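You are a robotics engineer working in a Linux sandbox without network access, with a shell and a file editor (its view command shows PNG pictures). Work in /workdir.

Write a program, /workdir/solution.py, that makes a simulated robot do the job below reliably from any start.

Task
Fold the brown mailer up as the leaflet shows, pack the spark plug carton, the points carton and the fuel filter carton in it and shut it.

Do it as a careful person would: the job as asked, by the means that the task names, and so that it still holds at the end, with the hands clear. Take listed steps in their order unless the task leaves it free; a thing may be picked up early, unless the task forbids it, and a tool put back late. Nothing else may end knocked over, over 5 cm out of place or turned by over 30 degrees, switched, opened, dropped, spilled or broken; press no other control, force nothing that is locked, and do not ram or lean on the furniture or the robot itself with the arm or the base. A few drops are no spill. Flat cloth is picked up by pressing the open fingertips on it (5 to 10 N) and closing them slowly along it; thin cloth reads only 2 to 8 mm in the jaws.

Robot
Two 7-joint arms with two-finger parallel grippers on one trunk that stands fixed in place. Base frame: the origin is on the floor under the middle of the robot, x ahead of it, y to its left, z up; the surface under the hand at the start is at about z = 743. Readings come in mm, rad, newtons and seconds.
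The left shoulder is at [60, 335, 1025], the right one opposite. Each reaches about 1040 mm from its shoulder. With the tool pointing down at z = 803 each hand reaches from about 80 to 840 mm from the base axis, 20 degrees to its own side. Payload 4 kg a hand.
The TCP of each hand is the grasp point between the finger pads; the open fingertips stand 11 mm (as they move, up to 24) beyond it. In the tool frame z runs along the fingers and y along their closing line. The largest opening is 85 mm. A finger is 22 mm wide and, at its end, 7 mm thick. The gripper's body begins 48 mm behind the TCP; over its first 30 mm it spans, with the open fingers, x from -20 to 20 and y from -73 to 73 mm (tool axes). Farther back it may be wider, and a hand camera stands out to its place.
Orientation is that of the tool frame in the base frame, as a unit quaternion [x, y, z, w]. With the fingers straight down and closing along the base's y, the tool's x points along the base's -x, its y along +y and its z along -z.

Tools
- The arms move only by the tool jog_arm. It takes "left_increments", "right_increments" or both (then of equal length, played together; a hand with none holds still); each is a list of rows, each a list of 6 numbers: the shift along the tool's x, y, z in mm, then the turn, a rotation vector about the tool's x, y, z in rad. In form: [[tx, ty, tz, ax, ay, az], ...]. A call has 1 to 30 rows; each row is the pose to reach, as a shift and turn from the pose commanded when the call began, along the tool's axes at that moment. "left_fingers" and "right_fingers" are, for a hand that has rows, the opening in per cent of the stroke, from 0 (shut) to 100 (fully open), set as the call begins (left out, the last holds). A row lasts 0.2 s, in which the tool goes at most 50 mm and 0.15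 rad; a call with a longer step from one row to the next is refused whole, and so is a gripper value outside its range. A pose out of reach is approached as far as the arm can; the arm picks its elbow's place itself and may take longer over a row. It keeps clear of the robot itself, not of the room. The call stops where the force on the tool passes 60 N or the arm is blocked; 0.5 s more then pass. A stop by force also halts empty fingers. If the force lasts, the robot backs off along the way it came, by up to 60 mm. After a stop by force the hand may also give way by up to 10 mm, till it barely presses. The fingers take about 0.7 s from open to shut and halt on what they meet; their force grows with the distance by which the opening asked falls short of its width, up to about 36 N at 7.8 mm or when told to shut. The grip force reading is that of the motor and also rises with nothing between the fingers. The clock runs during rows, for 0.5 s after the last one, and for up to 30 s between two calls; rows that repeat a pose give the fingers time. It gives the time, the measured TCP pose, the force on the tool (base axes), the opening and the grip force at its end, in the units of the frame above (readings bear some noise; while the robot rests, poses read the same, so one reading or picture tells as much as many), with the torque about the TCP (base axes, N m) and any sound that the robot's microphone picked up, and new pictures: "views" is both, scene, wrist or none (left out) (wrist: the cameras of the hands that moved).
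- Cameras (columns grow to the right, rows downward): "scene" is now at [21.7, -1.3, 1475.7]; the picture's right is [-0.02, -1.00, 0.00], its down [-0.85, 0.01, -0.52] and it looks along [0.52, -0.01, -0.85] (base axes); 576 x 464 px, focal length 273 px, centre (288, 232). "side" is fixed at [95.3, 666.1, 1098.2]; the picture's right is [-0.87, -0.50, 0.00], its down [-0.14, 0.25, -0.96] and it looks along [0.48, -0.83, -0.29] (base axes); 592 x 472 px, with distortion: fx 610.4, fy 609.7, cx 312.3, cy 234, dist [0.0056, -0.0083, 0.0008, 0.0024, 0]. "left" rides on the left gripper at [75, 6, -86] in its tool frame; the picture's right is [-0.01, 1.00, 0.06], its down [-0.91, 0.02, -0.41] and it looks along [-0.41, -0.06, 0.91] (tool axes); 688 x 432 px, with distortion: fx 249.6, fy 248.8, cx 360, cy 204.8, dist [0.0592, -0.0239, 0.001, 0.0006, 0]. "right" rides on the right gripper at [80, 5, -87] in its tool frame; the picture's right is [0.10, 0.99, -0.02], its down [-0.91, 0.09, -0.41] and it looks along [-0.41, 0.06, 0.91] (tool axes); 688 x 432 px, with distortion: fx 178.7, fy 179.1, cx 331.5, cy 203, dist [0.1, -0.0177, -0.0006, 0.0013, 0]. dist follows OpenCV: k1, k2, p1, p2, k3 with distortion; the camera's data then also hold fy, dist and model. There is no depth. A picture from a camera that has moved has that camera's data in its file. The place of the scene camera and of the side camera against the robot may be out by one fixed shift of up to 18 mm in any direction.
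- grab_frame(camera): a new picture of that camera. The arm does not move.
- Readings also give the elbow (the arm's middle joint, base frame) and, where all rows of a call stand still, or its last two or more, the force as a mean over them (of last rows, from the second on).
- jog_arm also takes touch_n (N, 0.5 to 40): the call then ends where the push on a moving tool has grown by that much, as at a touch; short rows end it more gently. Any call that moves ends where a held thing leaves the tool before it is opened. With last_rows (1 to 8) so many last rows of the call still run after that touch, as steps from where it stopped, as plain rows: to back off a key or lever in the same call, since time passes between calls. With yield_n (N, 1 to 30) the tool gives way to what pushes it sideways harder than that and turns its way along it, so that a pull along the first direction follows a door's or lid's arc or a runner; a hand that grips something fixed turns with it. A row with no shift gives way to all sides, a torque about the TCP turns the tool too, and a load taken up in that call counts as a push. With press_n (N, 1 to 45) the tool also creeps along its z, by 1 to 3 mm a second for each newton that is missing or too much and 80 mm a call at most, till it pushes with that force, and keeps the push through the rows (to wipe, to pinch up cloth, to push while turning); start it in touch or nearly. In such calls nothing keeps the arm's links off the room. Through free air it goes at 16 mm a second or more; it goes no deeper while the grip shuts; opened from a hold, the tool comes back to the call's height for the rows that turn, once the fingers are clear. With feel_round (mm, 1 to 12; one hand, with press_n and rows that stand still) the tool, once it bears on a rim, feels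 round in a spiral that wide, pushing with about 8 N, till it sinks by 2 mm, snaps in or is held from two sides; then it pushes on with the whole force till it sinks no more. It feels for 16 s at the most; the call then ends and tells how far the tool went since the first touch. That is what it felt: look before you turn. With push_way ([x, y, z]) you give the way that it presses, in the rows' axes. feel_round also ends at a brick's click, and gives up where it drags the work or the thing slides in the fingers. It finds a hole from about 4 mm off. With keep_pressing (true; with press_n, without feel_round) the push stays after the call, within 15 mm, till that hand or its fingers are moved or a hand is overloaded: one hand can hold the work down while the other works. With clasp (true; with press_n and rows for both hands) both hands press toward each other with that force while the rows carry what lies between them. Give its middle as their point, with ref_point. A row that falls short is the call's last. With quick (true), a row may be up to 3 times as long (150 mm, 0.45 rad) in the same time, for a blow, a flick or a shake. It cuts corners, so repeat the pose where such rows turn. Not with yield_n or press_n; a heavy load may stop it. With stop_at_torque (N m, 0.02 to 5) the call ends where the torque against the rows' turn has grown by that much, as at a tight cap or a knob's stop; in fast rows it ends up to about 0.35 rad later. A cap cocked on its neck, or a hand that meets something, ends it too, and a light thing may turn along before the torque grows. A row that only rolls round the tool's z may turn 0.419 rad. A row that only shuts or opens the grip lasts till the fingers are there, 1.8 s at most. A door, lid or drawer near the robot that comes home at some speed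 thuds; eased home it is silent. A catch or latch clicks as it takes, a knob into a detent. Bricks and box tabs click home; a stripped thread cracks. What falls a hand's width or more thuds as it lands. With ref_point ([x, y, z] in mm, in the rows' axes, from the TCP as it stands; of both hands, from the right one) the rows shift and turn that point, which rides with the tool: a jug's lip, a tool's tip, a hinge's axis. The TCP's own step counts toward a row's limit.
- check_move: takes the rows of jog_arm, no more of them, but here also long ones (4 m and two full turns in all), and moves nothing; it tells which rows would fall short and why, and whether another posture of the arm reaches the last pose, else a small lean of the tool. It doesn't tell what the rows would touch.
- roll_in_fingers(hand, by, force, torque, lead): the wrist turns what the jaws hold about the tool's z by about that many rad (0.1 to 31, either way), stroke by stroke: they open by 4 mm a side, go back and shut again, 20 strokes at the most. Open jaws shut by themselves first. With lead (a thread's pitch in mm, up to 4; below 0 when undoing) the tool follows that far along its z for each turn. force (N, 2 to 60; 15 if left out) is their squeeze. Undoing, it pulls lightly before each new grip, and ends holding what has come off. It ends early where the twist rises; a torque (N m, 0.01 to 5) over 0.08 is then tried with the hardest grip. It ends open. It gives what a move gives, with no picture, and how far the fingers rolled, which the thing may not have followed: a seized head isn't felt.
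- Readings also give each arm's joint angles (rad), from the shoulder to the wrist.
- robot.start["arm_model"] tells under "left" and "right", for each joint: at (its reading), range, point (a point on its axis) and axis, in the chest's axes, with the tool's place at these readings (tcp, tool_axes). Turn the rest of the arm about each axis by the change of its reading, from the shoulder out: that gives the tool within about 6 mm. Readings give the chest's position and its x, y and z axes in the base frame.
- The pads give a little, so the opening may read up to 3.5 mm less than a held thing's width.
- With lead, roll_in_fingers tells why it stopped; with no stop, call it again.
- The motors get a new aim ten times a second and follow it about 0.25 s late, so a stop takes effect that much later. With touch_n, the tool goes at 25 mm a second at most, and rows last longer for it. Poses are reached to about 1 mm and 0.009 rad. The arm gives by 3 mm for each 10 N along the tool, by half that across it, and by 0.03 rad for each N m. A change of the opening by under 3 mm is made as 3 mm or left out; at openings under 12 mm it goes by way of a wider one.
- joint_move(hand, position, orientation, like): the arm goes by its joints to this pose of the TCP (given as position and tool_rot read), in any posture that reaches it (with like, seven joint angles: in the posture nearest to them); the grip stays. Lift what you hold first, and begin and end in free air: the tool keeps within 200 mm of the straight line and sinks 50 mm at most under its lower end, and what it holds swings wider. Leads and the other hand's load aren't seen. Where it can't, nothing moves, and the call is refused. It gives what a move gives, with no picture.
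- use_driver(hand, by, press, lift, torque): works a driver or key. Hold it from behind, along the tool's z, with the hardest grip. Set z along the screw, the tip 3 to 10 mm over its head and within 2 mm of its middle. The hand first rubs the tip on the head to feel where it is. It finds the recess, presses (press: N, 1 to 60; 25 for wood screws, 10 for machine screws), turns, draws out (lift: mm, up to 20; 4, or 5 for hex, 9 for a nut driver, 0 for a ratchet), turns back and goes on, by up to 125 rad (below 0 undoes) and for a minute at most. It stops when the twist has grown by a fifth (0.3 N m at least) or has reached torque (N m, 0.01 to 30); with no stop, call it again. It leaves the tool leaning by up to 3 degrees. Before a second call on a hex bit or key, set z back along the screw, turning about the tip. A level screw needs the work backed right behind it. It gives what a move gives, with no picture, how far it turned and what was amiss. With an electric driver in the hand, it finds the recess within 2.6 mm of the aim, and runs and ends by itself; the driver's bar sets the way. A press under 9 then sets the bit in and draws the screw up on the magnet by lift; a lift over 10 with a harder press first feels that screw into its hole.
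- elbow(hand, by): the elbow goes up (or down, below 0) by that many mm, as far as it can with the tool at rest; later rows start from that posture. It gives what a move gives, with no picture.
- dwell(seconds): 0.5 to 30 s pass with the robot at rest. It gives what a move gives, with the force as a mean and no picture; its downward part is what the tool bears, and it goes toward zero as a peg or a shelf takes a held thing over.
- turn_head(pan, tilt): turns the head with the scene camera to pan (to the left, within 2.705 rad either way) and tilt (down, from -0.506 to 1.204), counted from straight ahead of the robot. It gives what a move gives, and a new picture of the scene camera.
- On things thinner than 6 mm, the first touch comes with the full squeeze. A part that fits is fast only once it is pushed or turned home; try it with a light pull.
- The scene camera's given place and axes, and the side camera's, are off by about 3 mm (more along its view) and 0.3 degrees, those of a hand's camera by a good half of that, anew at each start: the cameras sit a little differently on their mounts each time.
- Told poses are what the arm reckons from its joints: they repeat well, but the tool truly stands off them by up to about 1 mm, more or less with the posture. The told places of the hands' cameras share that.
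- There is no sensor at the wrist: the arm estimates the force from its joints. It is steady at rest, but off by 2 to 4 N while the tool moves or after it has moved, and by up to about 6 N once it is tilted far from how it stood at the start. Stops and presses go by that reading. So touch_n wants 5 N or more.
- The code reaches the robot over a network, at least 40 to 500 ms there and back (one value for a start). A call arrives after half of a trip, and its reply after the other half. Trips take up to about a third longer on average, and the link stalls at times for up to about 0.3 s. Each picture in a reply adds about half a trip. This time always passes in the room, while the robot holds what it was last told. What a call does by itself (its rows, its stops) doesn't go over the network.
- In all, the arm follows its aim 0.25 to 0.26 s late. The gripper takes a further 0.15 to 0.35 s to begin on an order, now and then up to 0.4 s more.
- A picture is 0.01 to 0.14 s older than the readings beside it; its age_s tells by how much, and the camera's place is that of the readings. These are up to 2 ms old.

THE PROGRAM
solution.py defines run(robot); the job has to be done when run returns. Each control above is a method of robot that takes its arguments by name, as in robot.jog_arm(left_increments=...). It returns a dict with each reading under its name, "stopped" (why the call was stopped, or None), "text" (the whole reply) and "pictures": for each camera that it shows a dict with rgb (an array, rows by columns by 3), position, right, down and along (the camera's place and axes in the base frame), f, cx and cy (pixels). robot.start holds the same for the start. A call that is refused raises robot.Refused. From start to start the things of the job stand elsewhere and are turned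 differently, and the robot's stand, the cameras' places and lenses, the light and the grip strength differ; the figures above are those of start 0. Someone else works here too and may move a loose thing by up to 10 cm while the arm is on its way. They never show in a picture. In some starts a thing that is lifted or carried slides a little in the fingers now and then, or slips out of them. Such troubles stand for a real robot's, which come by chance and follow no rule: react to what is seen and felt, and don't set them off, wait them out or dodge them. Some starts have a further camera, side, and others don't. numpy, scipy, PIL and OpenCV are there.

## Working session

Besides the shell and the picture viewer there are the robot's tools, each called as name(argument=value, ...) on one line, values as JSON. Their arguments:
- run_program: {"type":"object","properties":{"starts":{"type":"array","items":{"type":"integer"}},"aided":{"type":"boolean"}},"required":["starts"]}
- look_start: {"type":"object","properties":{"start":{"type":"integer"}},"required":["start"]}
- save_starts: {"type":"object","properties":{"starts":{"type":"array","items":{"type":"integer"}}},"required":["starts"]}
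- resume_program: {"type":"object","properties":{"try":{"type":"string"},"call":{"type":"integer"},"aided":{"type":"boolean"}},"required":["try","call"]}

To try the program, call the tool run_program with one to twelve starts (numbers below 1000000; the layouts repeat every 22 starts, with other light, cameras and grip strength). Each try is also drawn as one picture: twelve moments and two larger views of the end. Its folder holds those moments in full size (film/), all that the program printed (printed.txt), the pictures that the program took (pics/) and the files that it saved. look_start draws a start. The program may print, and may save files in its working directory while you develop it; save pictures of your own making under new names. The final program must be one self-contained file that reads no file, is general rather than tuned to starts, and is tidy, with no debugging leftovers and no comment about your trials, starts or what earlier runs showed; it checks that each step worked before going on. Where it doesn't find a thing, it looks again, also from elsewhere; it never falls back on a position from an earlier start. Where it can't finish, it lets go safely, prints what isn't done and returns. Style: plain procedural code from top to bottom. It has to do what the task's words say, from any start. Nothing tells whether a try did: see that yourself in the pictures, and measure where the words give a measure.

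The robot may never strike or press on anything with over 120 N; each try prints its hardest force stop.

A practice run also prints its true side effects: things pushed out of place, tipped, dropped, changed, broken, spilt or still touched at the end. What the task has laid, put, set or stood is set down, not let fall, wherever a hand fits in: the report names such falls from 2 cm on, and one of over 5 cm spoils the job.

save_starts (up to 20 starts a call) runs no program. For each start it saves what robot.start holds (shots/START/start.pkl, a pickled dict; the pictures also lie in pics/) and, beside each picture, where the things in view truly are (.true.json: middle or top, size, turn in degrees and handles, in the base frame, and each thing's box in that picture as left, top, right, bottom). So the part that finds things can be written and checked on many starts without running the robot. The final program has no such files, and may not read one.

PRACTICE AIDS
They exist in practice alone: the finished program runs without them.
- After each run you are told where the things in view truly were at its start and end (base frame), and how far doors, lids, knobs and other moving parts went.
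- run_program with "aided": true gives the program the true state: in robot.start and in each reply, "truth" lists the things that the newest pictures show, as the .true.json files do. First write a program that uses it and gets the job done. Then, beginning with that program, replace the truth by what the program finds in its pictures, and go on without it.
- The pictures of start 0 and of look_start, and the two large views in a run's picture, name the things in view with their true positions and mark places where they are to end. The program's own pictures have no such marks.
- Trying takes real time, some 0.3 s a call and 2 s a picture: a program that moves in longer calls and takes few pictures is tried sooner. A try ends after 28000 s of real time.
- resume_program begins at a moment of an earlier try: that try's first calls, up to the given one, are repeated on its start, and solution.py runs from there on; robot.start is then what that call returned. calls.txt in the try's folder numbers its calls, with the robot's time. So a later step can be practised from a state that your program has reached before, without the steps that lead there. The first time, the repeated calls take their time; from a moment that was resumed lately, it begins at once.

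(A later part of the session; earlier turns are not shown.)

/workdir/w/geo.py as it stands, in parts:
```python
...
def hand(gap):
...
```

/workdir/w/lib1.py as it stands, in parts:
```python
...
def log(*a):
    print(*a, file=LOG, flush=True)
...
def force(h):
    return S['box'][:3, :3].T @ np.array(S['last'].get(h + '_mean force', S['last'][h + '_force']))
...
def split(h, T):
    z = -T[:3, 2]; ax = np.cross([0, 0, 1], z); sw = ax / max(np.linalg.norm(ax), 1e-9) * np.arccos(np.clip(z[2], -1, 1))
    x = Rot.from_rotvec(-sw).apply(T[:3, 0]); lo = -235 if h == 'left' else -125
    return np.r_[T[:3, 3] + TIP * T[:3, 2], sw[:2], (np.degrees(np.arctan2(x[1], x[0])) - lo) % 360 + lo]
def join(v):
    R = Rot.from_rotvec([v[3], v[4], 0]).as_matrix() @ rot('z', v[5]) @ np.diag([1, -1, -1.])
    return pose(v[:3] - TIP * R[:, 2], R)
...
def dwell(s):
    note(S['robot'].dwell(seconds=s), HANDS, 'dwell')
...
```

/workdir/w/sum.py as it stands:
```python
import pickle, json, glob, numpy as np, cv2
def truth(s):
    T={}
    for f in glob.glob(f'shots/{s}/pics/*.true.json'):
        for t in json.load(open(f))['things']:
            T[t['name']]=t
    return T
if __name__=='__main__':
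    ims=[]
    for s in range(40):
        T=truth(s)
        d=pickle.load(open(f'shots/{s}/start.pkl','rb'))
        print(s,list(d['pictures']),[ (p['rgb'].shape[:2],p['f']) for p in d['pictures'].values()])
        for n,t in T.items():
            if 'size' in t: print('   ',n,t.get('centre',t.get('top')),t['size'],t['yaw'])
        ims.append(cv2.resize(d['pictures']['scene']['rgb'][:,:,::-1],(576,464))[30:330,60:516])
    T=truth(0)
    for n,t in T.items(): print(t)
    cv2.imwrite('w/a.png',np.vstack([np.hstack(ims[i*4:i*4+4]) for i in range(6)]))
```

View /workdir/w/a.png

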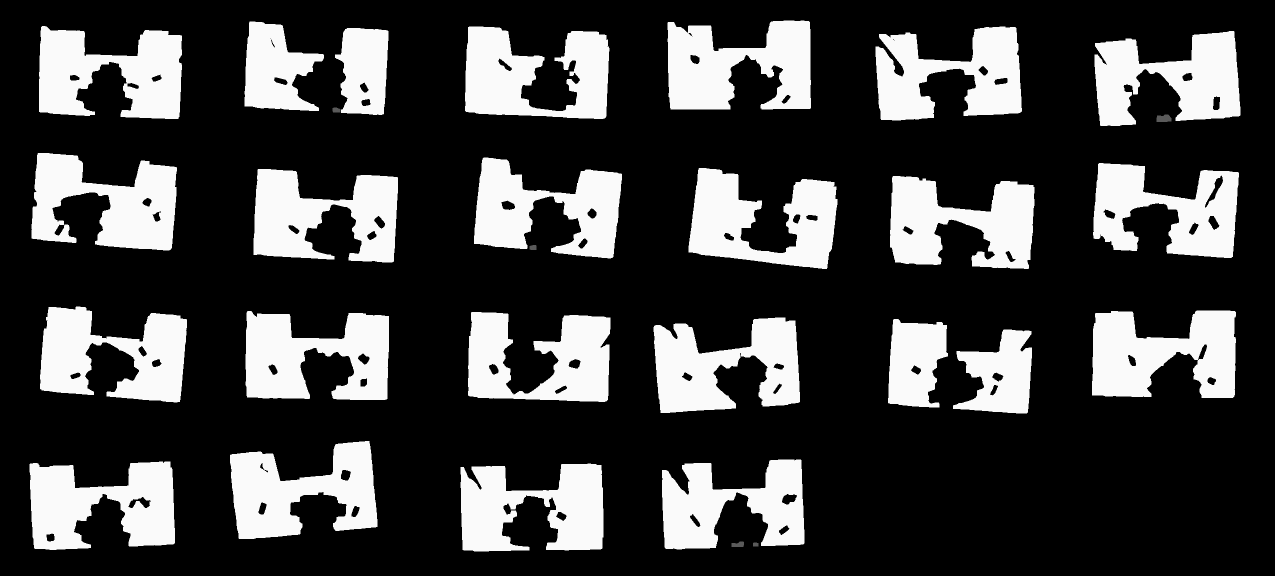

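```bash
cd /workdir && mkdir -p p
cat > p/1_motion.py <<'P'
"""Fold the brown mailer, pack the three cartons in it and shut it.

The flat blank is first slid in front of the robot, its lid toward the robot. Then one hand holds
it down while the other folds. Lengths are in mm, angles in degrees and forces in N.

Most poses are given in the mailer's own frame: the origin lies on the table under the middle of
its floor, Y points to the lid, Z up, and X to the side of the left hand. "side" is +1 for the
left hand and that end of the mailer, -1 for the right hand and the other end.
"""
import cv2
import numpy as np
from scipy.spatial.transform import Rotation

HAND = {1: "left", -1: "right"}
FINGERS_DOWN = np.array([[0.0, -1, 0], [-1, 0, 0], [0, 0, -1]])
COMPLIANCE = np.array([0.65, 0.65, 0.55])  # mm for each N
FULL_GAP = 85.0

# What the program knows: the robot, its last readings, the commanded poses and all it has found.
state = {}


# ---------------------------------------------------------------- geometry

def cos_sin(angle):
    return np.cos(np.radians(angle)), np.sin(np.radians(angle))


def wrap(angle):
    return (angle + 180) % 360 - 180


def rotation(axis, angle):
    c, s = cos_sin(angle)
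    i, j = {"x": (1, 2), "y": (2, 0), "z": (0, 1)}[axis]
    matrix = np.eye(3)
    matrix[i, i], matrix[i, j], matrix[j, i], matrix[j, j] = c, -s, s, c
    return matrix


def pose(position, matrix=np.eye(3)):
    result = np.eye(4)
    result[:3, :3], result[:3, 3] = matrix, position
    return result


def transform(frame, points):
    return np.asarray(points, float) @ frame[:3, :3].T + frame[:3, 3]


def local(frame, points):
    return (np.asarray(points, float) - frame[:3, 3]) @ frame[:3, :3]


def on_table(x, y, yaw):
    return pose((x, y, state["mailer"]["z"]), rotation("z", yaw))


def mailer_frame():
    return on_table(state["mailer"]["x"], state["mailer"]["y"], state["mailer"]["yaw"])


def tip_length(gap):
    """How far the fingertips stand beyond the TCP."""
    return float(np.interp(gap, [0, 20, 43, 65, 85], [24, 24, 22.3, 17.8, 11]))


def tip(x, y, z, lean_x=0, lean_y=0, spin=0, gap=0, edge=(0, 0), frame=None):
    """The TCP pose that puts the fingertips at x, y, z of the mailer's frame (or of another).

    The hand leans toward +X and +Y by lean_x and lean_y. With no spin the fingers close along X
    and the camera is on the -Y side. edge is the point of the tips that is meant, in tool x, y.
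    """
    frame = mailer_frame() if frame is None else frame
    matrix = rotation("x", -lean_y) @ rotation("y", lean_x) @ rotation("z", spin) @ FINGERS_DOWN
    return frame @ pose((x, y, z), matrix) @ pose((-edge[0], -edge[1], -tip_length(gap)))


def tip_over(x, y, height, heading=0, gap=0, lean_back=0):
    """The same over a point of the base frame; at heading 0 the camera is on the far side."""
    return tip(0, 0, height, 0, lean_back, heading, gap, frame=on_table(x, y, 90))


def shifted(target, x=0, y=0, z=0):
    return pose(mailer_frame()[:3, :3] @ [x, y, z]) @ target


# ---------------------------------------------------------------- moving the hands

def reading(side, name):
    return state["readings"][HAND[side] + "_" + name]


def measured(side):
    return pose(reading(side, "position"), Rotation.from_quat(reading(side, "tool_rot")).as_matrix())


def measured_tip(side):
    return local(mailer_frame(), transform(measured(side), (0, 0, tip_length(0))))


def felt_force(side):
    return mailer_frame()[:3, :3].T @ reading(side, "force")


def take_up_error(*sides):
    """In free air: count further moves from where the hands truly are."""
    for side in sides:
        state["aim"][side] = measured(side)


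def increment(start, end):
    change = np.linalg.inv(start) @ end
    return np.r_[change[:3, 3], Rotation.from_matrix(change[:3, :3]).as_rotvec()]


def split_pose(side, target):
    """Fingertip, lean and heading; the heading is unwrapped into the range of that wrist."""
    back = -target[:3, 2]
    axis = np.cross([0, 0, 1], back)
    lean = axis / max(np.linalg.norm(axis), 1e-9) * np.arccos(np.clip(back[2], -1, 1))
    camera = Rotation.from_rotvec(-lean).apply(target[:3, 0])
    heading = wrap(np.degrees(np.arctan2(camera[1], camera[0])) - 45 * side) + 45 * side
    return np.r_[target[:3, 3] - tip_length(0) * back, lean[:2], heading]


def join_pose(parts):
    lean = Rotation.from_rotvec([parts[3], parts[4], 0]).as_matrix()
    matrix = lean @ rotation("z", parts[5]) @ np.diag([1.0, -1, -1])
    return pose(parts[:3] - tip_length(0) * matrix[:, 2], matrix)


def poses_between(side, start, end, count):
    return [join_pose(parts) for parts in np.linspace(split_pose(side, start), split_pose(side, end), count + 1)]


def rows_needed(side, start, end, step):
    poses = poses_between(side, start, end, 6)
    changes = np.array([increment(a, b) for a, b in zip(poses, poses[1:])])
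    shift, turn = np.linalg.norm(changes[:, :3], axis=1).max(), np.linalg.norm(changes[:, 3:], axis=1).max()
    return int(6 * max(shift / step, turn / 0.14)) + 1


def move_hands(paths, step=40, gap=None, touch=None):
    """Move hands together through their lists of poses, by step mm a row. Tells if a touch ended it."""
    rows = {side: [state["aim"][side]] for side in paths}
    for targets in zip(*paths.values()):
        count = max(rows_needed(side, rows[side][-1], target, step) for side, target in zip(paths, targets))
        for side, target in zip(paths, targets):
            rows[side] += poses_between(side, rows[side][-1], target, count)[1:]
    done, total, halts = 1, max(map(len, rows.values())), 0
    while done < total:
        orders = {} if touch is None else {"touch_n": touch}
        for side in paths:
            batch = rows[side][done:done + 30]
            orders[HAND[side] + "_increments"] = [increment(state["aim"][side], row).tolist() for row in batch]
            if gap is not None:
                orders[HAND[side] + "_fingers"] = float(np.clip(100 * gap / FULL_GAP, 0, 100))
        reply = state["readings"] = state["robot"].jog_arm(**orders)
        if not reply["stopped"] and "out of reach" not in reply["text"]:
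            done = min(done + 30, total)
            state["aim"].update({side: rows[side][done - 1] for side in paths})
            continue
        # A stop slackens both hands, so one that holds the mailer down has to press again.
        take_up_error(*(HAND if reply["stopped"] else paths))
        let_go = "left the tool" in reply["text"] and halts < 5
        if not let_go and "as much as was asked" not in reply["text"]:
            raise RuntimeError("a move fell short: " + (reply["stopped"] or "out of reach"))
        for side in set(state["holding"]) - set(paths):
            press(side, state["holding"][side])
        if not let_go:
            return True
        halts += 1
        done += int(reply["text"].split("stopped in row ")[1].split()[0].strip(":")) - 1
    return False


def move(side, *targets, step=40, gap=None, touch=None):
    return move_hands({side: targets}, step, gap, touch)


def set_gap(side, gap):
    move(side, *[state["aim"][side]] * 3, gap=gap)


def squeeze(side, target, until):
    """Shut the fingers, again and again while card gives way in them. Tells if they got that far."""
    for _ in range(5):
        move(side, target, target, gap=0)
        if reading(side, "finger_gap") < until:
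            return True
    return False


def press(side, force, rounds=3, longest=25):
    """Shift the hand's aim till it feels that force."""
    for _ in range(rounds):
        excess = felt_force(side) - force
        if np.abs(excess).max() < 2.5:
            return
        change = excess * COMPLIANCE
        move(side, shifted(state["aim"][side], *change * min(1, longest / np.linalg.norm(change))), step=6)


def wait(seconds):
    state["readings"] = state["robot"].dwell(seconds=seconds)


P
cat > p/2_vision.py <<'P'
# ---------------------------------------------------------------- shapes of the things

CARD = 3.0  # its thickness; the creases lie half way through it
FLOOR_X, FLOOR_Y = 98.2, 56.5  # half the floor, to the creases
WALL = 58.0
LID_X, LID_LENGTH = 87.0, 109.6
EAR_X = 95.0

# Usual length, width and height; the true ones are measured.
CARTON_SIZE = {"spark plug": (88, 25, 25), "points": (55, 41, 24), "fuel filter": (70, 36, 25)}


def rectangle(x0, x1, y0, y1):
    return [(x0, y0), (x1, y0), (x1, y1), (x0, y1)]


def slab(outline, height):
    return np.array([(x, y, z) for z in (0, height) for x, y in outline], float)


def blank_panels():
    """name: (parent, a point of the crease, its axis, the sense of folding in, outline when flat)."""
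    tuck = [(82, 224), (82, 256), (76, 270), (62, 276)]
    ear = np.array([(95, 59.5), (147, 59.5), (147, 96), (122, 111), (95, 112)])
    wing = np.array([(87, 118), (102, 122), (117, 134), (136, 164), (136, 202), (87, 218)])
    inner = np.array([(163.1, -54), (219, -51), (222, -30), (222, 30), (219, 51), (163.1, 54)])
    panels = {
        "floor": (None, (0, 0), "x", 1, rectangle(-FLOOR_X, FLOOR_X, -FLOOR_Y, FLOOR_Y)),
        "front": ("floor", (0, -FLOOR_Y), "x", -1, rectangle(-EAR_X, EAR_X, -114.5, -FLOOR_Y)),
        "back": ("floor", (0, FLOOR_Y), "x", 1, rectangle(-EAR_X, EAR_X, FLOOR_Y, 114.4)),
        "lid": ("back", (0, 114.4), "x", 1, rectangle(-LID_X, LID_X, 114.4, 224)),
        "tuck": ("lid", (0, 224), "x", 1, tuck + [(-x, y) for x, y in tuck]),
    }
    for side in HAND:
        x0, x1, x2 = side * FLOOR_X, side * 156.3, side * 163.1
        panels["front ear", side] = ("front", (side * EAR_X, 0), "y", -side, ear * (side, -1))
        panels["back ear", side] = ("back", (side * EAR_X, 0), "y", -side, ear * (side, 1))
        panels["wing", side] = ("lid", (side * LID_X, 0), "y", -side, wing * (side, 1))
        panels["outer", side] = ("floor", (x0, 0), "y", -side, rectangle(x0, x1, -58, 58))
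        panels["top", side] = (("outer", side), (x1, 0), "y", -side, rectangle(x1, x2, -56, 56))
        panels["inner", side] = (("top", side), (x2, 0), "y", -side, inner * (side, 1))
    return panels


PANELS = blank_panels()


def mailer_solids(mailer):
    """The corners of every panel in the base frame, for the mailer's place and its fold angles."""
    frames = {None: pose((mailer["x"], mailer["y"], mailer["z"]), rotation("z", mailer["yaw"]))}
    solids = []
    for name, (parent, point, axis, sense, outline) in PANELS.items():
        crease, matrix = np.array([*point, CARD / 2]), rotation(axis, sense * mailer.get(name, 0))
        frames[name] = frames[parent] @ pose(crease - matrix @ crease, matrix)
        solids.append(transform(frames[name], slab(outline, CARD)))
    return solids


def carton_solids(carton):
    x, y = carton["length"] / 2, carton["width"] / 2
    corners = slab(rectangle(-x, x, -y, y), carton["height"])
    return [transform(on_table(carton["x"], carton["y"], carton["yaw"]), corners)]


# ---------------------------------------------------------------- seeing

MAP_STEP = 4
MAP = np.dstack(np.meshgrid(np.arange(40, 1280, MAP_STEP), np.arange(-860, 860, MAP_STEP), indexing="ij"))


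def project(view, points):
    seen = local(view["frame"], points)
    return seen[..., :2] / np.maximum(seen[..., 2:], 5) * view["focal"] + view["centre"]


def from_above(view, image, height=0):
    """An image of that view, laid onto the map of the table at some height over it."""
    points = np.dstack([MAP, np.full(MAP.shape[:2], state["mailer"]["z"] + height)])
    return cv2.remap(np.float32(image), np.float32(project(view, points)), None, cv2.INTER_LINEAR)


def table_colour(view, colour):
    """The table is the greenest of what lies in front of the robot."""
    ahead = (np.abs(MAP[..., 0] - 615) < 145) & (np.abs(MAP[..., 1]) < 480)
    samples = from_above(view, colour)[ahead]
    samples = samples[samples[:, 2] > np.log(35)]
    if len(samples) < 200:
        raise RuntimeError("the table is not in view")
    middle = np.median(samples[samples[:, 0] <= np.percentile(samples[:, 0], 25)], axis=0)
    for _ in range(3):
        middle = np.median(samples[np.linalg.norm(samples[:, :2] - middle[:2], axis=1) < 0.1], axis=0)
    return middle


def make_view(camera, picture):
    """Undistort a picture, and tell how much redder, bluer and lighter than the table each pixel is."""
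    fx, fy, cx, cy = picture["f"], picture.get("fy", picture["f"]), picture["cx"], picture["cy"]
    rgb = np.ascontiguousarray(picture["rgb"])
    if picture.get("dist") is not None:
        rgb = cv2.undistort(rgb, np.array([[fx, 0, cx], [0, fy, cy], [0, 0, 1.0]]), np.array(picture["dist"], float))
    axes = np.array([picture["right"], picture["down"], picture["along"]]).T
    view = {"frame": pose(picture["position"], axes), "focal": (fx, fy), "centre": (cx, cy)}
    red, green, blue = cv2.split(np.log(cv2.GaussianBlur(np.float32(rgb), (0, 0), 0.7) + 4))
    colour = np.dstack([red - green, blue - green, green])
    if camera not in state["table colour"]:
        state["table colour"][camera] = table_colour(view, colour)
    view["red"], view["blue"], view["light"] = cv2.split(colour - state["table colour"][camera])
    view["lit"] = rgb.max(axis=2) > 22
    return view


def look(*cameras):
    return [make_view(camera, state["robot"].grab_frame(camera=camera)["pictures"][camera]) for camera in cameras]


def ramp(values, zero, one):
    return np.clip((values - zero) / (one - zero), 0, 1)


def is_table(view):
    return ramp(np.hypot(view["red"], view["blue"]), 0.13, 0.06) * view["lit"]


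def card_evidence(view):
    """+1 on brown card, -1 on the table and 0 on what may hide either."""
    brown = 0.86 * view["red"] - 0.51 * view["blue"]
    other = 0.51 * view["red"] + 0.86 * view["blue"]
    limit = 0.12 + 0.15 * ramp(brown, 0.2, 0.5)
    return (2 * ramp(brown, 0.08, 0.3) - 1) * ramp(np.abs(other), limit, limit - 0.05) * view["lit"]


def carton_colour(view, name):
    red, blue = view["red"], view["blue"]
    if name == "spark plug":
        return ramp(-blue - red, 0.1, 0.3) * ramp(red, 0.05, 0.15) * ramp(view["light"], -0.9, -0.6)
    if name == "points":
        return ramp(red + np.minimum(blue, 0), 0.35, 0.6) * view["lit"]
    return ramp(blue - red, 0.2, 0.45) * ramp(blue, 0.15, 0.3) * view["lit"]


def silhouette(view, solids):
    mask = np.zeros(view["red"].shape, np.uint8)
    for corners in solids:
        pixels = np.int32(np.clip(project(view, corners), -3000, 3000) * 16)
        cv2.fillConvexPoly(mask, cv2.convexHull(pixels), 1, cv2.LINE_8, 4)
    return mask


def agreement(views, evidence, solids):
    return sum(float(np.vdot(image, np.float32(silhouette(view, solids)))) for view, image in zip(views, evidence))


def fit_shape(views, evidence, solids_of, guess, steps):
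    """Vary the named values of the guess till the shape covers the most evidence."""
    best = agreement(views, evidence, solids_of(guess))
    for scale in (8, 4, 2, 1, 0.5):
        for _ in range(12):
            before = best
            for name, step in steps.items():
                for change in (scale * step, -scale * step):
                    trial = {**guess, name: guess[name] + change}
                    score = agreement(views, evidence, solids_of(trial))
                    if score > best + 1:
                        best, guess = score, trial
                        break
            if best == before:
                break
    return guess


def largest_patch(mask):
    count, labels, stats, _ = cv2.connectedComponentsWithStats(np.uint8(mask))
    return labels == 1 + np.argmax(stats[1:, cv2.CC_STAT_AREA]) if count > 1 else labels > 0


def without_specks(mask, size):
    return cv2.morphologyEx(np.uint8(mask), cv2.MORPH_OPEN, np.ones((size, size), np.uint8)) > 0


def find_table(views):
    """The table's frame (from the middle of its front edge), its half width and the leaflet's foot."""
    bare = np.any([without_specks(from_above(view, cv2.blur(is_table(view), (3, 3))
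                                             * (np.abs(view["light"]) < 0.7)) > 0.6, 7) for view in views], axis=0)
    _, labels, stats, _ = cv2.connectedComponentsWithStats(np.uint8(bare))
    bare &= stats[labels, cv2.CC_STAT_AREA] > 2500
    if not bare.any():
        return False
    centre, (depth, width), yaw = cv2.minAreaRect(np.float32(MAP[bare]))
    if depth > width:
        depth, width, yaw = width, depth, yaw + 90
    table = on_table(*centre, (yaw + 90) % 180 - 90) @ pose((-depth / 2, 0, 0))
    spots = (MAP - table[:2, 3]) @ table[:2, :2]
    card = np.any([without_specks(from_above(view, card_evidence(view)) > 0.3, 3) for view in views], axis=0)
    behind = (np.abs(spots[..., 0] - 0.7 * depth) < 0.2 * depth) & (np.abs(spots[..., 1]) < 0.25 * width)
    leaflet = spots[largest_patch(without_specks(behind & ~bare & ~card, 5))]
    if width < 800 or len(leaflet) < 300:
        return False
    state.update({"table": table, "half width": width / 2,
                  "leaflet": (leaflet[:, 0].min(), leaflet[:, 1].min(), leaflet[:, 1].max())})
    return True


def search_mailer(views):
    """The rough place of the mailer, folded as it now is, anywhere on the table."""
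    mailer = state["mailer"]
    evidence = np.clip(sum(from_above(view, card_evidence(view), CARD) for view in views), -1, 1)
    half, best = 75, -np.inf
    for yaw in range(-180, 180, 4):
        shape = np.zeros((2 * half + 1, 2 * half + 1), np.float32)
        for corners in mailer_solids({**mailer, "x": 0, "y": 0, "yaw": yaw}):
            cv2.fillConvexPoly(shape, cv2.convexHull(np.int32(corners[:, 1::-1] / MAP_STEP + half + 0.5).copy()), 1)
        _, score, _, (column, row) = cv2.minMaxLoc(cv2.filter2D(evidence, -1, shape, borderType=cv2.BORDER_CONSTANT))
        if score > best:
            best, found = score, {**mailer, "x": float(MAP[row, column, 0]), "y": float(MAP[row, column, 1]), "yaw": yaw}
    return found


def misfit(views, evidence, solids):
    """The share of what is seen along the shape's outline that speaks against it."""
    wrong = seen = 0.0
    for view, image in zip(views, evidence):
        mask = silhouette(view, solids)
        rim = cv2.morphologyEx(mask, cv2.MORPH_GRADIENT, np.ones((17, 17), np.uint8)) > 0
        votes = np.where(mask, image, -image)[rim]
        wrong, seen = wrong - votes[votes < 0].sum(), seen + np.abs(votes).sum()
    return wrong / seen if seen > 1000 else 1.0


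def search_carton(views, name):
    """The rough place of a carton on the table, by its colour, or None."""
    table = state["table"]
    spots = (MAP - table[:2, 3]) @ table[:2, :2]
    within = (np.abs(spots[..., 0] - 300) < 290) & (np.abs(spots[..., 1]) < state["half width"] - 15)
    colour = sum(from_above(view, carton_colour(view, name), 18) for view in views) * within
    bare = sum(from_above(view, is_table(view), 18) for view in views)
    _, score, _, (column, row) = cv2.minMaxLoc(cv2.GaussianBlur(colour, (0, 0), 4) * (bare < 0.9))
    return np.float64(MAP[row, column]) if score > 0.12 else None


P
cat > w/c3.py <<'P'
import pickle,sys,time
sys.path.insert(0,'w')
from sum import truth
exec(open('p/1_motion.py').read()+open('p/2_vision.py').read())
def exact(T):
    m=T['brown mailer']; best=None
    A=[];Bb=[]
    for n,p in {'right wall top':(156.3,0),'left wall top':(-156.3,0),'right inner wall':(163.1,0),'left inner wall':(-163.1,0),'lid':(0,114.4),'tuck flap':(0,224),'right outer wall':(98.2,0),'left outer wall':(-98.2,0),'back wall':(0,56.5),'front wall':(0,-56.5)}.items():
        if 'brown mailer '+n in T: A.append(complex(*p)); Bb.append(complex(*T['brown mailer '+n]['pivot'][:2]))
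    A=np.array(A);Bb=np.array(Bb); r=((Bb-Bb.mean())*np.conj(A-A.mean())).sum(); r/=abs(r); c=Bb.mean()-r*A.mean()
    return c.real,c.imag,np.degrees(np.angle(r))
E=[]
for s in range(40):
    r=pickle.load(open(f'shots/{s}/start.pkl','rb')); T=truth(s); m=T['brown mailer']
    state.update({'mailer':{'z':743.},'table colour':{}}); t=time.time()
    V=[make_view(c,r['pictures'][c]) for c in ('left','right','scene')]
    ok=find_table(V); g=search_mailer(V); ev=[card_evidence(v) for v in V[:2]]
    f=fit_shape(V[:2],ev,mailer_solids,g,{'x':1,'y':1,'z':1,'yaw':0.4})
    x,y,a=exact(T); e=[f['x']-x,f['y']-y,f['z']-m['foot_top_z'][0],wrap(f['yaw']-a)]; E.append(e)
    c=[search_carton(V,n) for n in CARTON_SIZE]
    print(s,ok,np.int32(state['leaflet']),' '.join(f'{v:.1f}' for v in e),f"mis {misfit(V[:2],ev,mailer_solids(f)):.2f}",[None if p is None else int(np.linalg.norm(p-T[n+' carton']['centre'][:2])) for p,n in zip(c,CARTON_SIZE)],f'{time.time()-t:.1f}s')
print(np.mean(E,0),np.std(E,0))
print(r['arm_model']['right']['range'])
P
python w/c3.py
```

```text
0 True [492 -59 122] -0.7 -0.0 -1.0 -0.1 mis 0.02 [8, 20, 3] 0.9s
1 True [ 436 -135  245] 0.5 1.3 -0.5 -0.0 mis 0.01 [14, 9, 7] 0.9s
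2 True [474 -22 212] -0.9 1.1 -3.0 0.0 mis 0.03 [44, 32, 24] 0.9s
3 True [467  -5 213] -4.3 -1.0 -3.5 -0.2 mis 0.03 [15, 30, 25] 0.9s
4 True [ 508 -215  145] -1.2 2.4 0.5 0.3 mis 0.02 [13, 23, 12] 0.9s
5 True [476 -67 215] -0.6 -1.1 0.0 0.1 mis 0.03 [6, 17, 9] 0.9s
6 True [494  -5 190] -1.3 -2.9 -1.0 -0.5 mis 0.05 [23, 13, 9] 0.8s
7 True [ 474 -106  225] 1.5 -0.8 -2.0 0.3 mis 0.02 [13, 10, 23] 0.8s
8 True [ 475 -206  263] 2.0 0.1 -2.0 0.0 mis 0.01 [23, 12, 24] 0.8s
9 True [465   3 222] -2.0 -0.4 -3.0 -0.2 mis 0.02 [20, 22, 11] 0.9s
10 True [ 446 -246  211] -1.9 -0.7 0.5 0.1 mis 0.01 [36, 20, 19] 0.9s
11 True [ 446 -229  188] -1.0 0.3 0.0 0.1 mis 0.04 [10, 25, 24] 0.9s
12 True [ 479 -110   75] -2.6 -2.1 0.0 0.1 mis 0.02 [12, 5, 17] 0.8s
13 True [489 -71 214] -1.4 -1.5 2.0 -0.1 mis 0.02 [10, 19, 17] 0.8s
14 True [ 450 -119  255] -2.0 -1.1 -2.0 -0.2 mis 0.01 [8, 19, 12] 0.8s
15 True [ 563 -136  249] -3.5 -0.4 0.0 0.1 mis 0.02 [16, 8, 15] 0.9s
16 True [ 434 -108  130] -2.0 -0.4 -2.0 0.4 mis 0.02 [15, 15, 29] 0.9s
17 True [475 -75 142] -4.2 0.0 -2.5 -0.3 mis 0.01 [38, 8, 28] 0.9s
18 True [482  -1 213] -0.5 -2.0 -5.0 -0.3 mis 0.03 [14, 10, 25] 0.9s
19 True [431 -56 200] 0.3 -0.9 -2.0 0.1 mis 0.01 [23, 31, 27] 1.0s
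20 True [ 484 -101  206] 0.9 2.9 1.0 0.2 mis 0.04 [22, 11, 17] 0.8s
21 True [ 468 -259  160] -0.5 -2.5 -4.0 0.1 mis 0.02 [23, 4, 21] 0.8s
22 True [480 -83 221] -0.6 -0.0 -4.0 0.1 mis 0.01 [5, 24, 5] 0.9s
23 True [467  46 249] -1.5 -0.1 -2.0 -0.2 mis 0.01 [14, 11, 2] 0.8s
24 True [ 455 -124  146] 1.2 1.2 -5.0 -0.2 mis 0.02 [27, 17, 11] 1.0s
25 True [458  12 239] -1.8 1.0 -6.0 0.0 mis 0.02 [19, 11, 11] 0.9s
26 True [ 522 -213  232] 0.7 -2.1 -2.0 0.1 mis 0.02 [15, 24, 12] 0.9s
27 False [ 522 -213  232] 2.9 -0.6 -4.5 0.3 mis 0.03 [16, 3, 748] 0.9s
28 True [487 -10 199] 0.9 -1.9 -5.0 -0.2 mis 0.02 [10, 13, 9] 0.8s
29 True [550  51 156] -0.5 -0.4 1.5 -0.0 mis 0.03 [8, 10, 21] 0.8s
30 True [477 -80 210] -0.0 -3.4 -4.0 -0.2 mis 0.03 [27, 21, 27] 0.9s
31 True [455 -12 212] -1.0 0.6 0.5 0.0 mis 0.02 [24, 19, 0] 0.8s
32 True [ 532 -254  182] -3.3 -1.7 -2.0 -0.1 mis 0.02 [14, 16, 14] 0.9s
33 True [ 448 -263  179] -2.0 -0.0 1.5 0.2 mis 0.03 [11, 19, 29] 0.8s
34 True [461   3 200] -1.6 -0.5 -4.0 -0.1 mis 0.02 [17, 21, 8] 0.8s
35 True [481 -11 212] 0.4 0.0 -1.5 -0.1 mis 0.02 [10, 14, 18] 0.9s
36 True [456 -35 242] 1.5 -2.7 0.0 0.2 mis 0.03 [31, 13, 13] 0.8s
37 True [ 559 -204  257] -0.6 -0.2 -0.5 -0.0 mis 0.02 [23, 16, 2] 0.9s
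38 True [440 -88 127] -4.0 0.2 -2.0 -0.0 mis 0.03 [8, 23, 28] 0.9s
39 True [470 -61 222] -0.7 -0.5 5.5 -0.1 mis 0.02 [38, 7, 23] 0.9s
[-0.88599411 -0.51735085 -1.575      -0.00613468] [1.65220478 1.33568759 2.31179043 0.18337776]
[[-3.05433, 3.05433], [-2.19911, 2.19911], [-3.05433, 3.05433], [0.03491, 2.53073], [-3.05433, 3.05433], [-2.04204, 2.04204], [-3.05433, 3.05433]]
```

```bash
cd /workdir && python - <<'P'
s=open('p/2_vision.py').read()
s=s.replace('''    ahead = (np.abs(MAP[..., 0] - 615) < 145) & (np.abs(MAP[..., 1]) < 480)
    samples = from_above(view, colour)[ahead]
    samples = samples[samples[:, 2] > np.log(35)]''','''    ahead = (np.abs(MAP[..., 0] - 650) < 200) & (np.abs(MAP[..., 1]) < 480)
    samples = from_above(view, cv2.blur(colour, (5, 5)))[ahead]
    samples = samples[samples[:, 2] > np.log(50)]''').replace("np.percentile(samples[:, 0], 25)","np.percentile(samples[:, 0], 15)")
s=s.replace('''    card = np.any([without_specks(from_above(view, card_evidence(view)) > 0.3, 3) for view in views], axis=0)
''','''    card = np.zeros(bare.shape, np.uint8)
    draw_on_map(card, mailer_solids(state["mailer"]), MAP[0, 0])
''').replace("behind & ~bare & ~card, 5","behind & ~bare & (card == 0), 9")
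s=s.replace('''        for corners in mailer_solids({**mailer, "x": 0, "y": 0, "yaw": yaw}):
            cv2.fillConvexPoly(shape, cv2.convexHull(np.int32(corners[:, 1::-1] / MAP_STEP + half + 0.5).copy()), 1)
''','''        draw_on_map(shape, mailer_solids({**mailer, "x": 0, "y": 0, "yaw": yaw}), -half * MAP_STEP)
''')
s=s.replace('''def largest_patch(mask):''','''def draw_on_map(image, solids, origin):
    for corners in solids:
        cells = np.int32(np.round((corners[:, :2] - origin) / MAP_STEP))
        cv2.fillConvexPoly(image, cv2.convexHull(cells[:, ::-1].copy()), 1)


def largest_patch(mask):''')
open('p/2_vision.py','w').write(s)
s=open('w/c3.py').read()
s=s.replace("ok=find_table(V); g=search_mailer(V);","g=search_mailer(V); state['mailer']=g; ok=find_table(V);")
s=s.replace("print(r['arm_model']['right']['range'])","").replace("""print(s,ok,np.int32(state['leaflet']),' '.join(f'{v:.1f}' for v in e),f"mis {misfit(V[:2],ev,mailer_solids(f)):.2f}",[None if p is None else int(np.linalg.norm(p-T[n+' carton']['centre'][:2])) for p,n in zip(c,CARTON_SIZE)],f'{time.time()-t:.1f}s')""","""print(s,ok,np.int32(state['table'][:2,3]),np.int32(state['leaflet']),max([999 if p is None else int(np.linalg.norm(p-T[n+' carton']['centre'][:2])) for p,n in zip(c,CARTON_SIZE)]),end='\\n' if s%3==2 else ' | ')""")
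open('w/c3.py','w').write(s)
P
python w/c3.py
```

```text
0 True [316 -22] [ 491 -215  214] 20 | 1 True [358  36] [ 435 -199  267] 14 | 2 True [316 -32] [ 451 -221  224] 44
3 True [370  27] [ 479 -227  213] 30 | 4 True [308  38] [ 433 -207  234] 23 | 5 True [270 -13] [ 476 -216  216] 17
6 True [435  41] [ 492 -242  193] 23 | 7 True [328 -37] [ 474 -217  234] 23 | 8 True [381 -93] [ 476 -220  279] 24
9 True [ 307 -124] [ 465 -206  232] 22 | 10 True [269 -33] [ 441 -242  211] 36 | 11 True [371  49] [ 446 -244  190] 25
12 True [377 -28] [ 478 -238  194] 17 | 13 True [359  13] [ 489 -225  214] 19 | 14 True [353 -53] [ 450 -172  255] 19
15 True [281 108] [ 465 -212  246] 16 | 16 True [275 -11] [ 434 -279  130] 29 | 17 True [372  36] [ 473 -214  238] 38
18 True [319  18] [ 482 -217  216] 25 | 19 True [430  83] [ 431 -259  198] 31 | 20 True [302 -12] [ 484 -223  206] 22
21 True [329  69] [ 468 -268  161] 23 | 22 True [309 -11] [ 482 -224  221] 24 | 23 True [352  28] [ 441 -192  271] 14
24 True [328 -47] [ 446 -212  234] 27 | 25 True [374  20] [ 458 -228  236] 19 | 26 True [317  39] [ 432 -213  232] 24
27 True [276  -5] [ 484 -234  211] 16 | 28 True [435  45] [ 487 -250  201] 13 | 29 True [329 -45] [ 482 -207  240] 21
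30 True [382 -84] [ 477 -230  216] 27 | 31 True [ 310 -103] [ 456 -226  229] 24 | 32 True [262 -24] [ 441 -249  184] 16
33 True [377  58] [ 448 -263  179] 29 | 34 True [376 -24] [ 461 -231  203] 21 | 35 True [361   2] [ 481 -219  217] 18
36 True [358 -43] [ 448 -187  246] 31 | 37 True [279 102] [ 444 -204  254] 23 | 38 True [265 -16] [ 436 -279  130] 28
39 True [375  42] [ 465 -209  231] 38 | [-0.89849411 -0.49235085 -1.5875     -0.00613468] [1.66220562 1.33459616 2.31540358 0.18337776]
```

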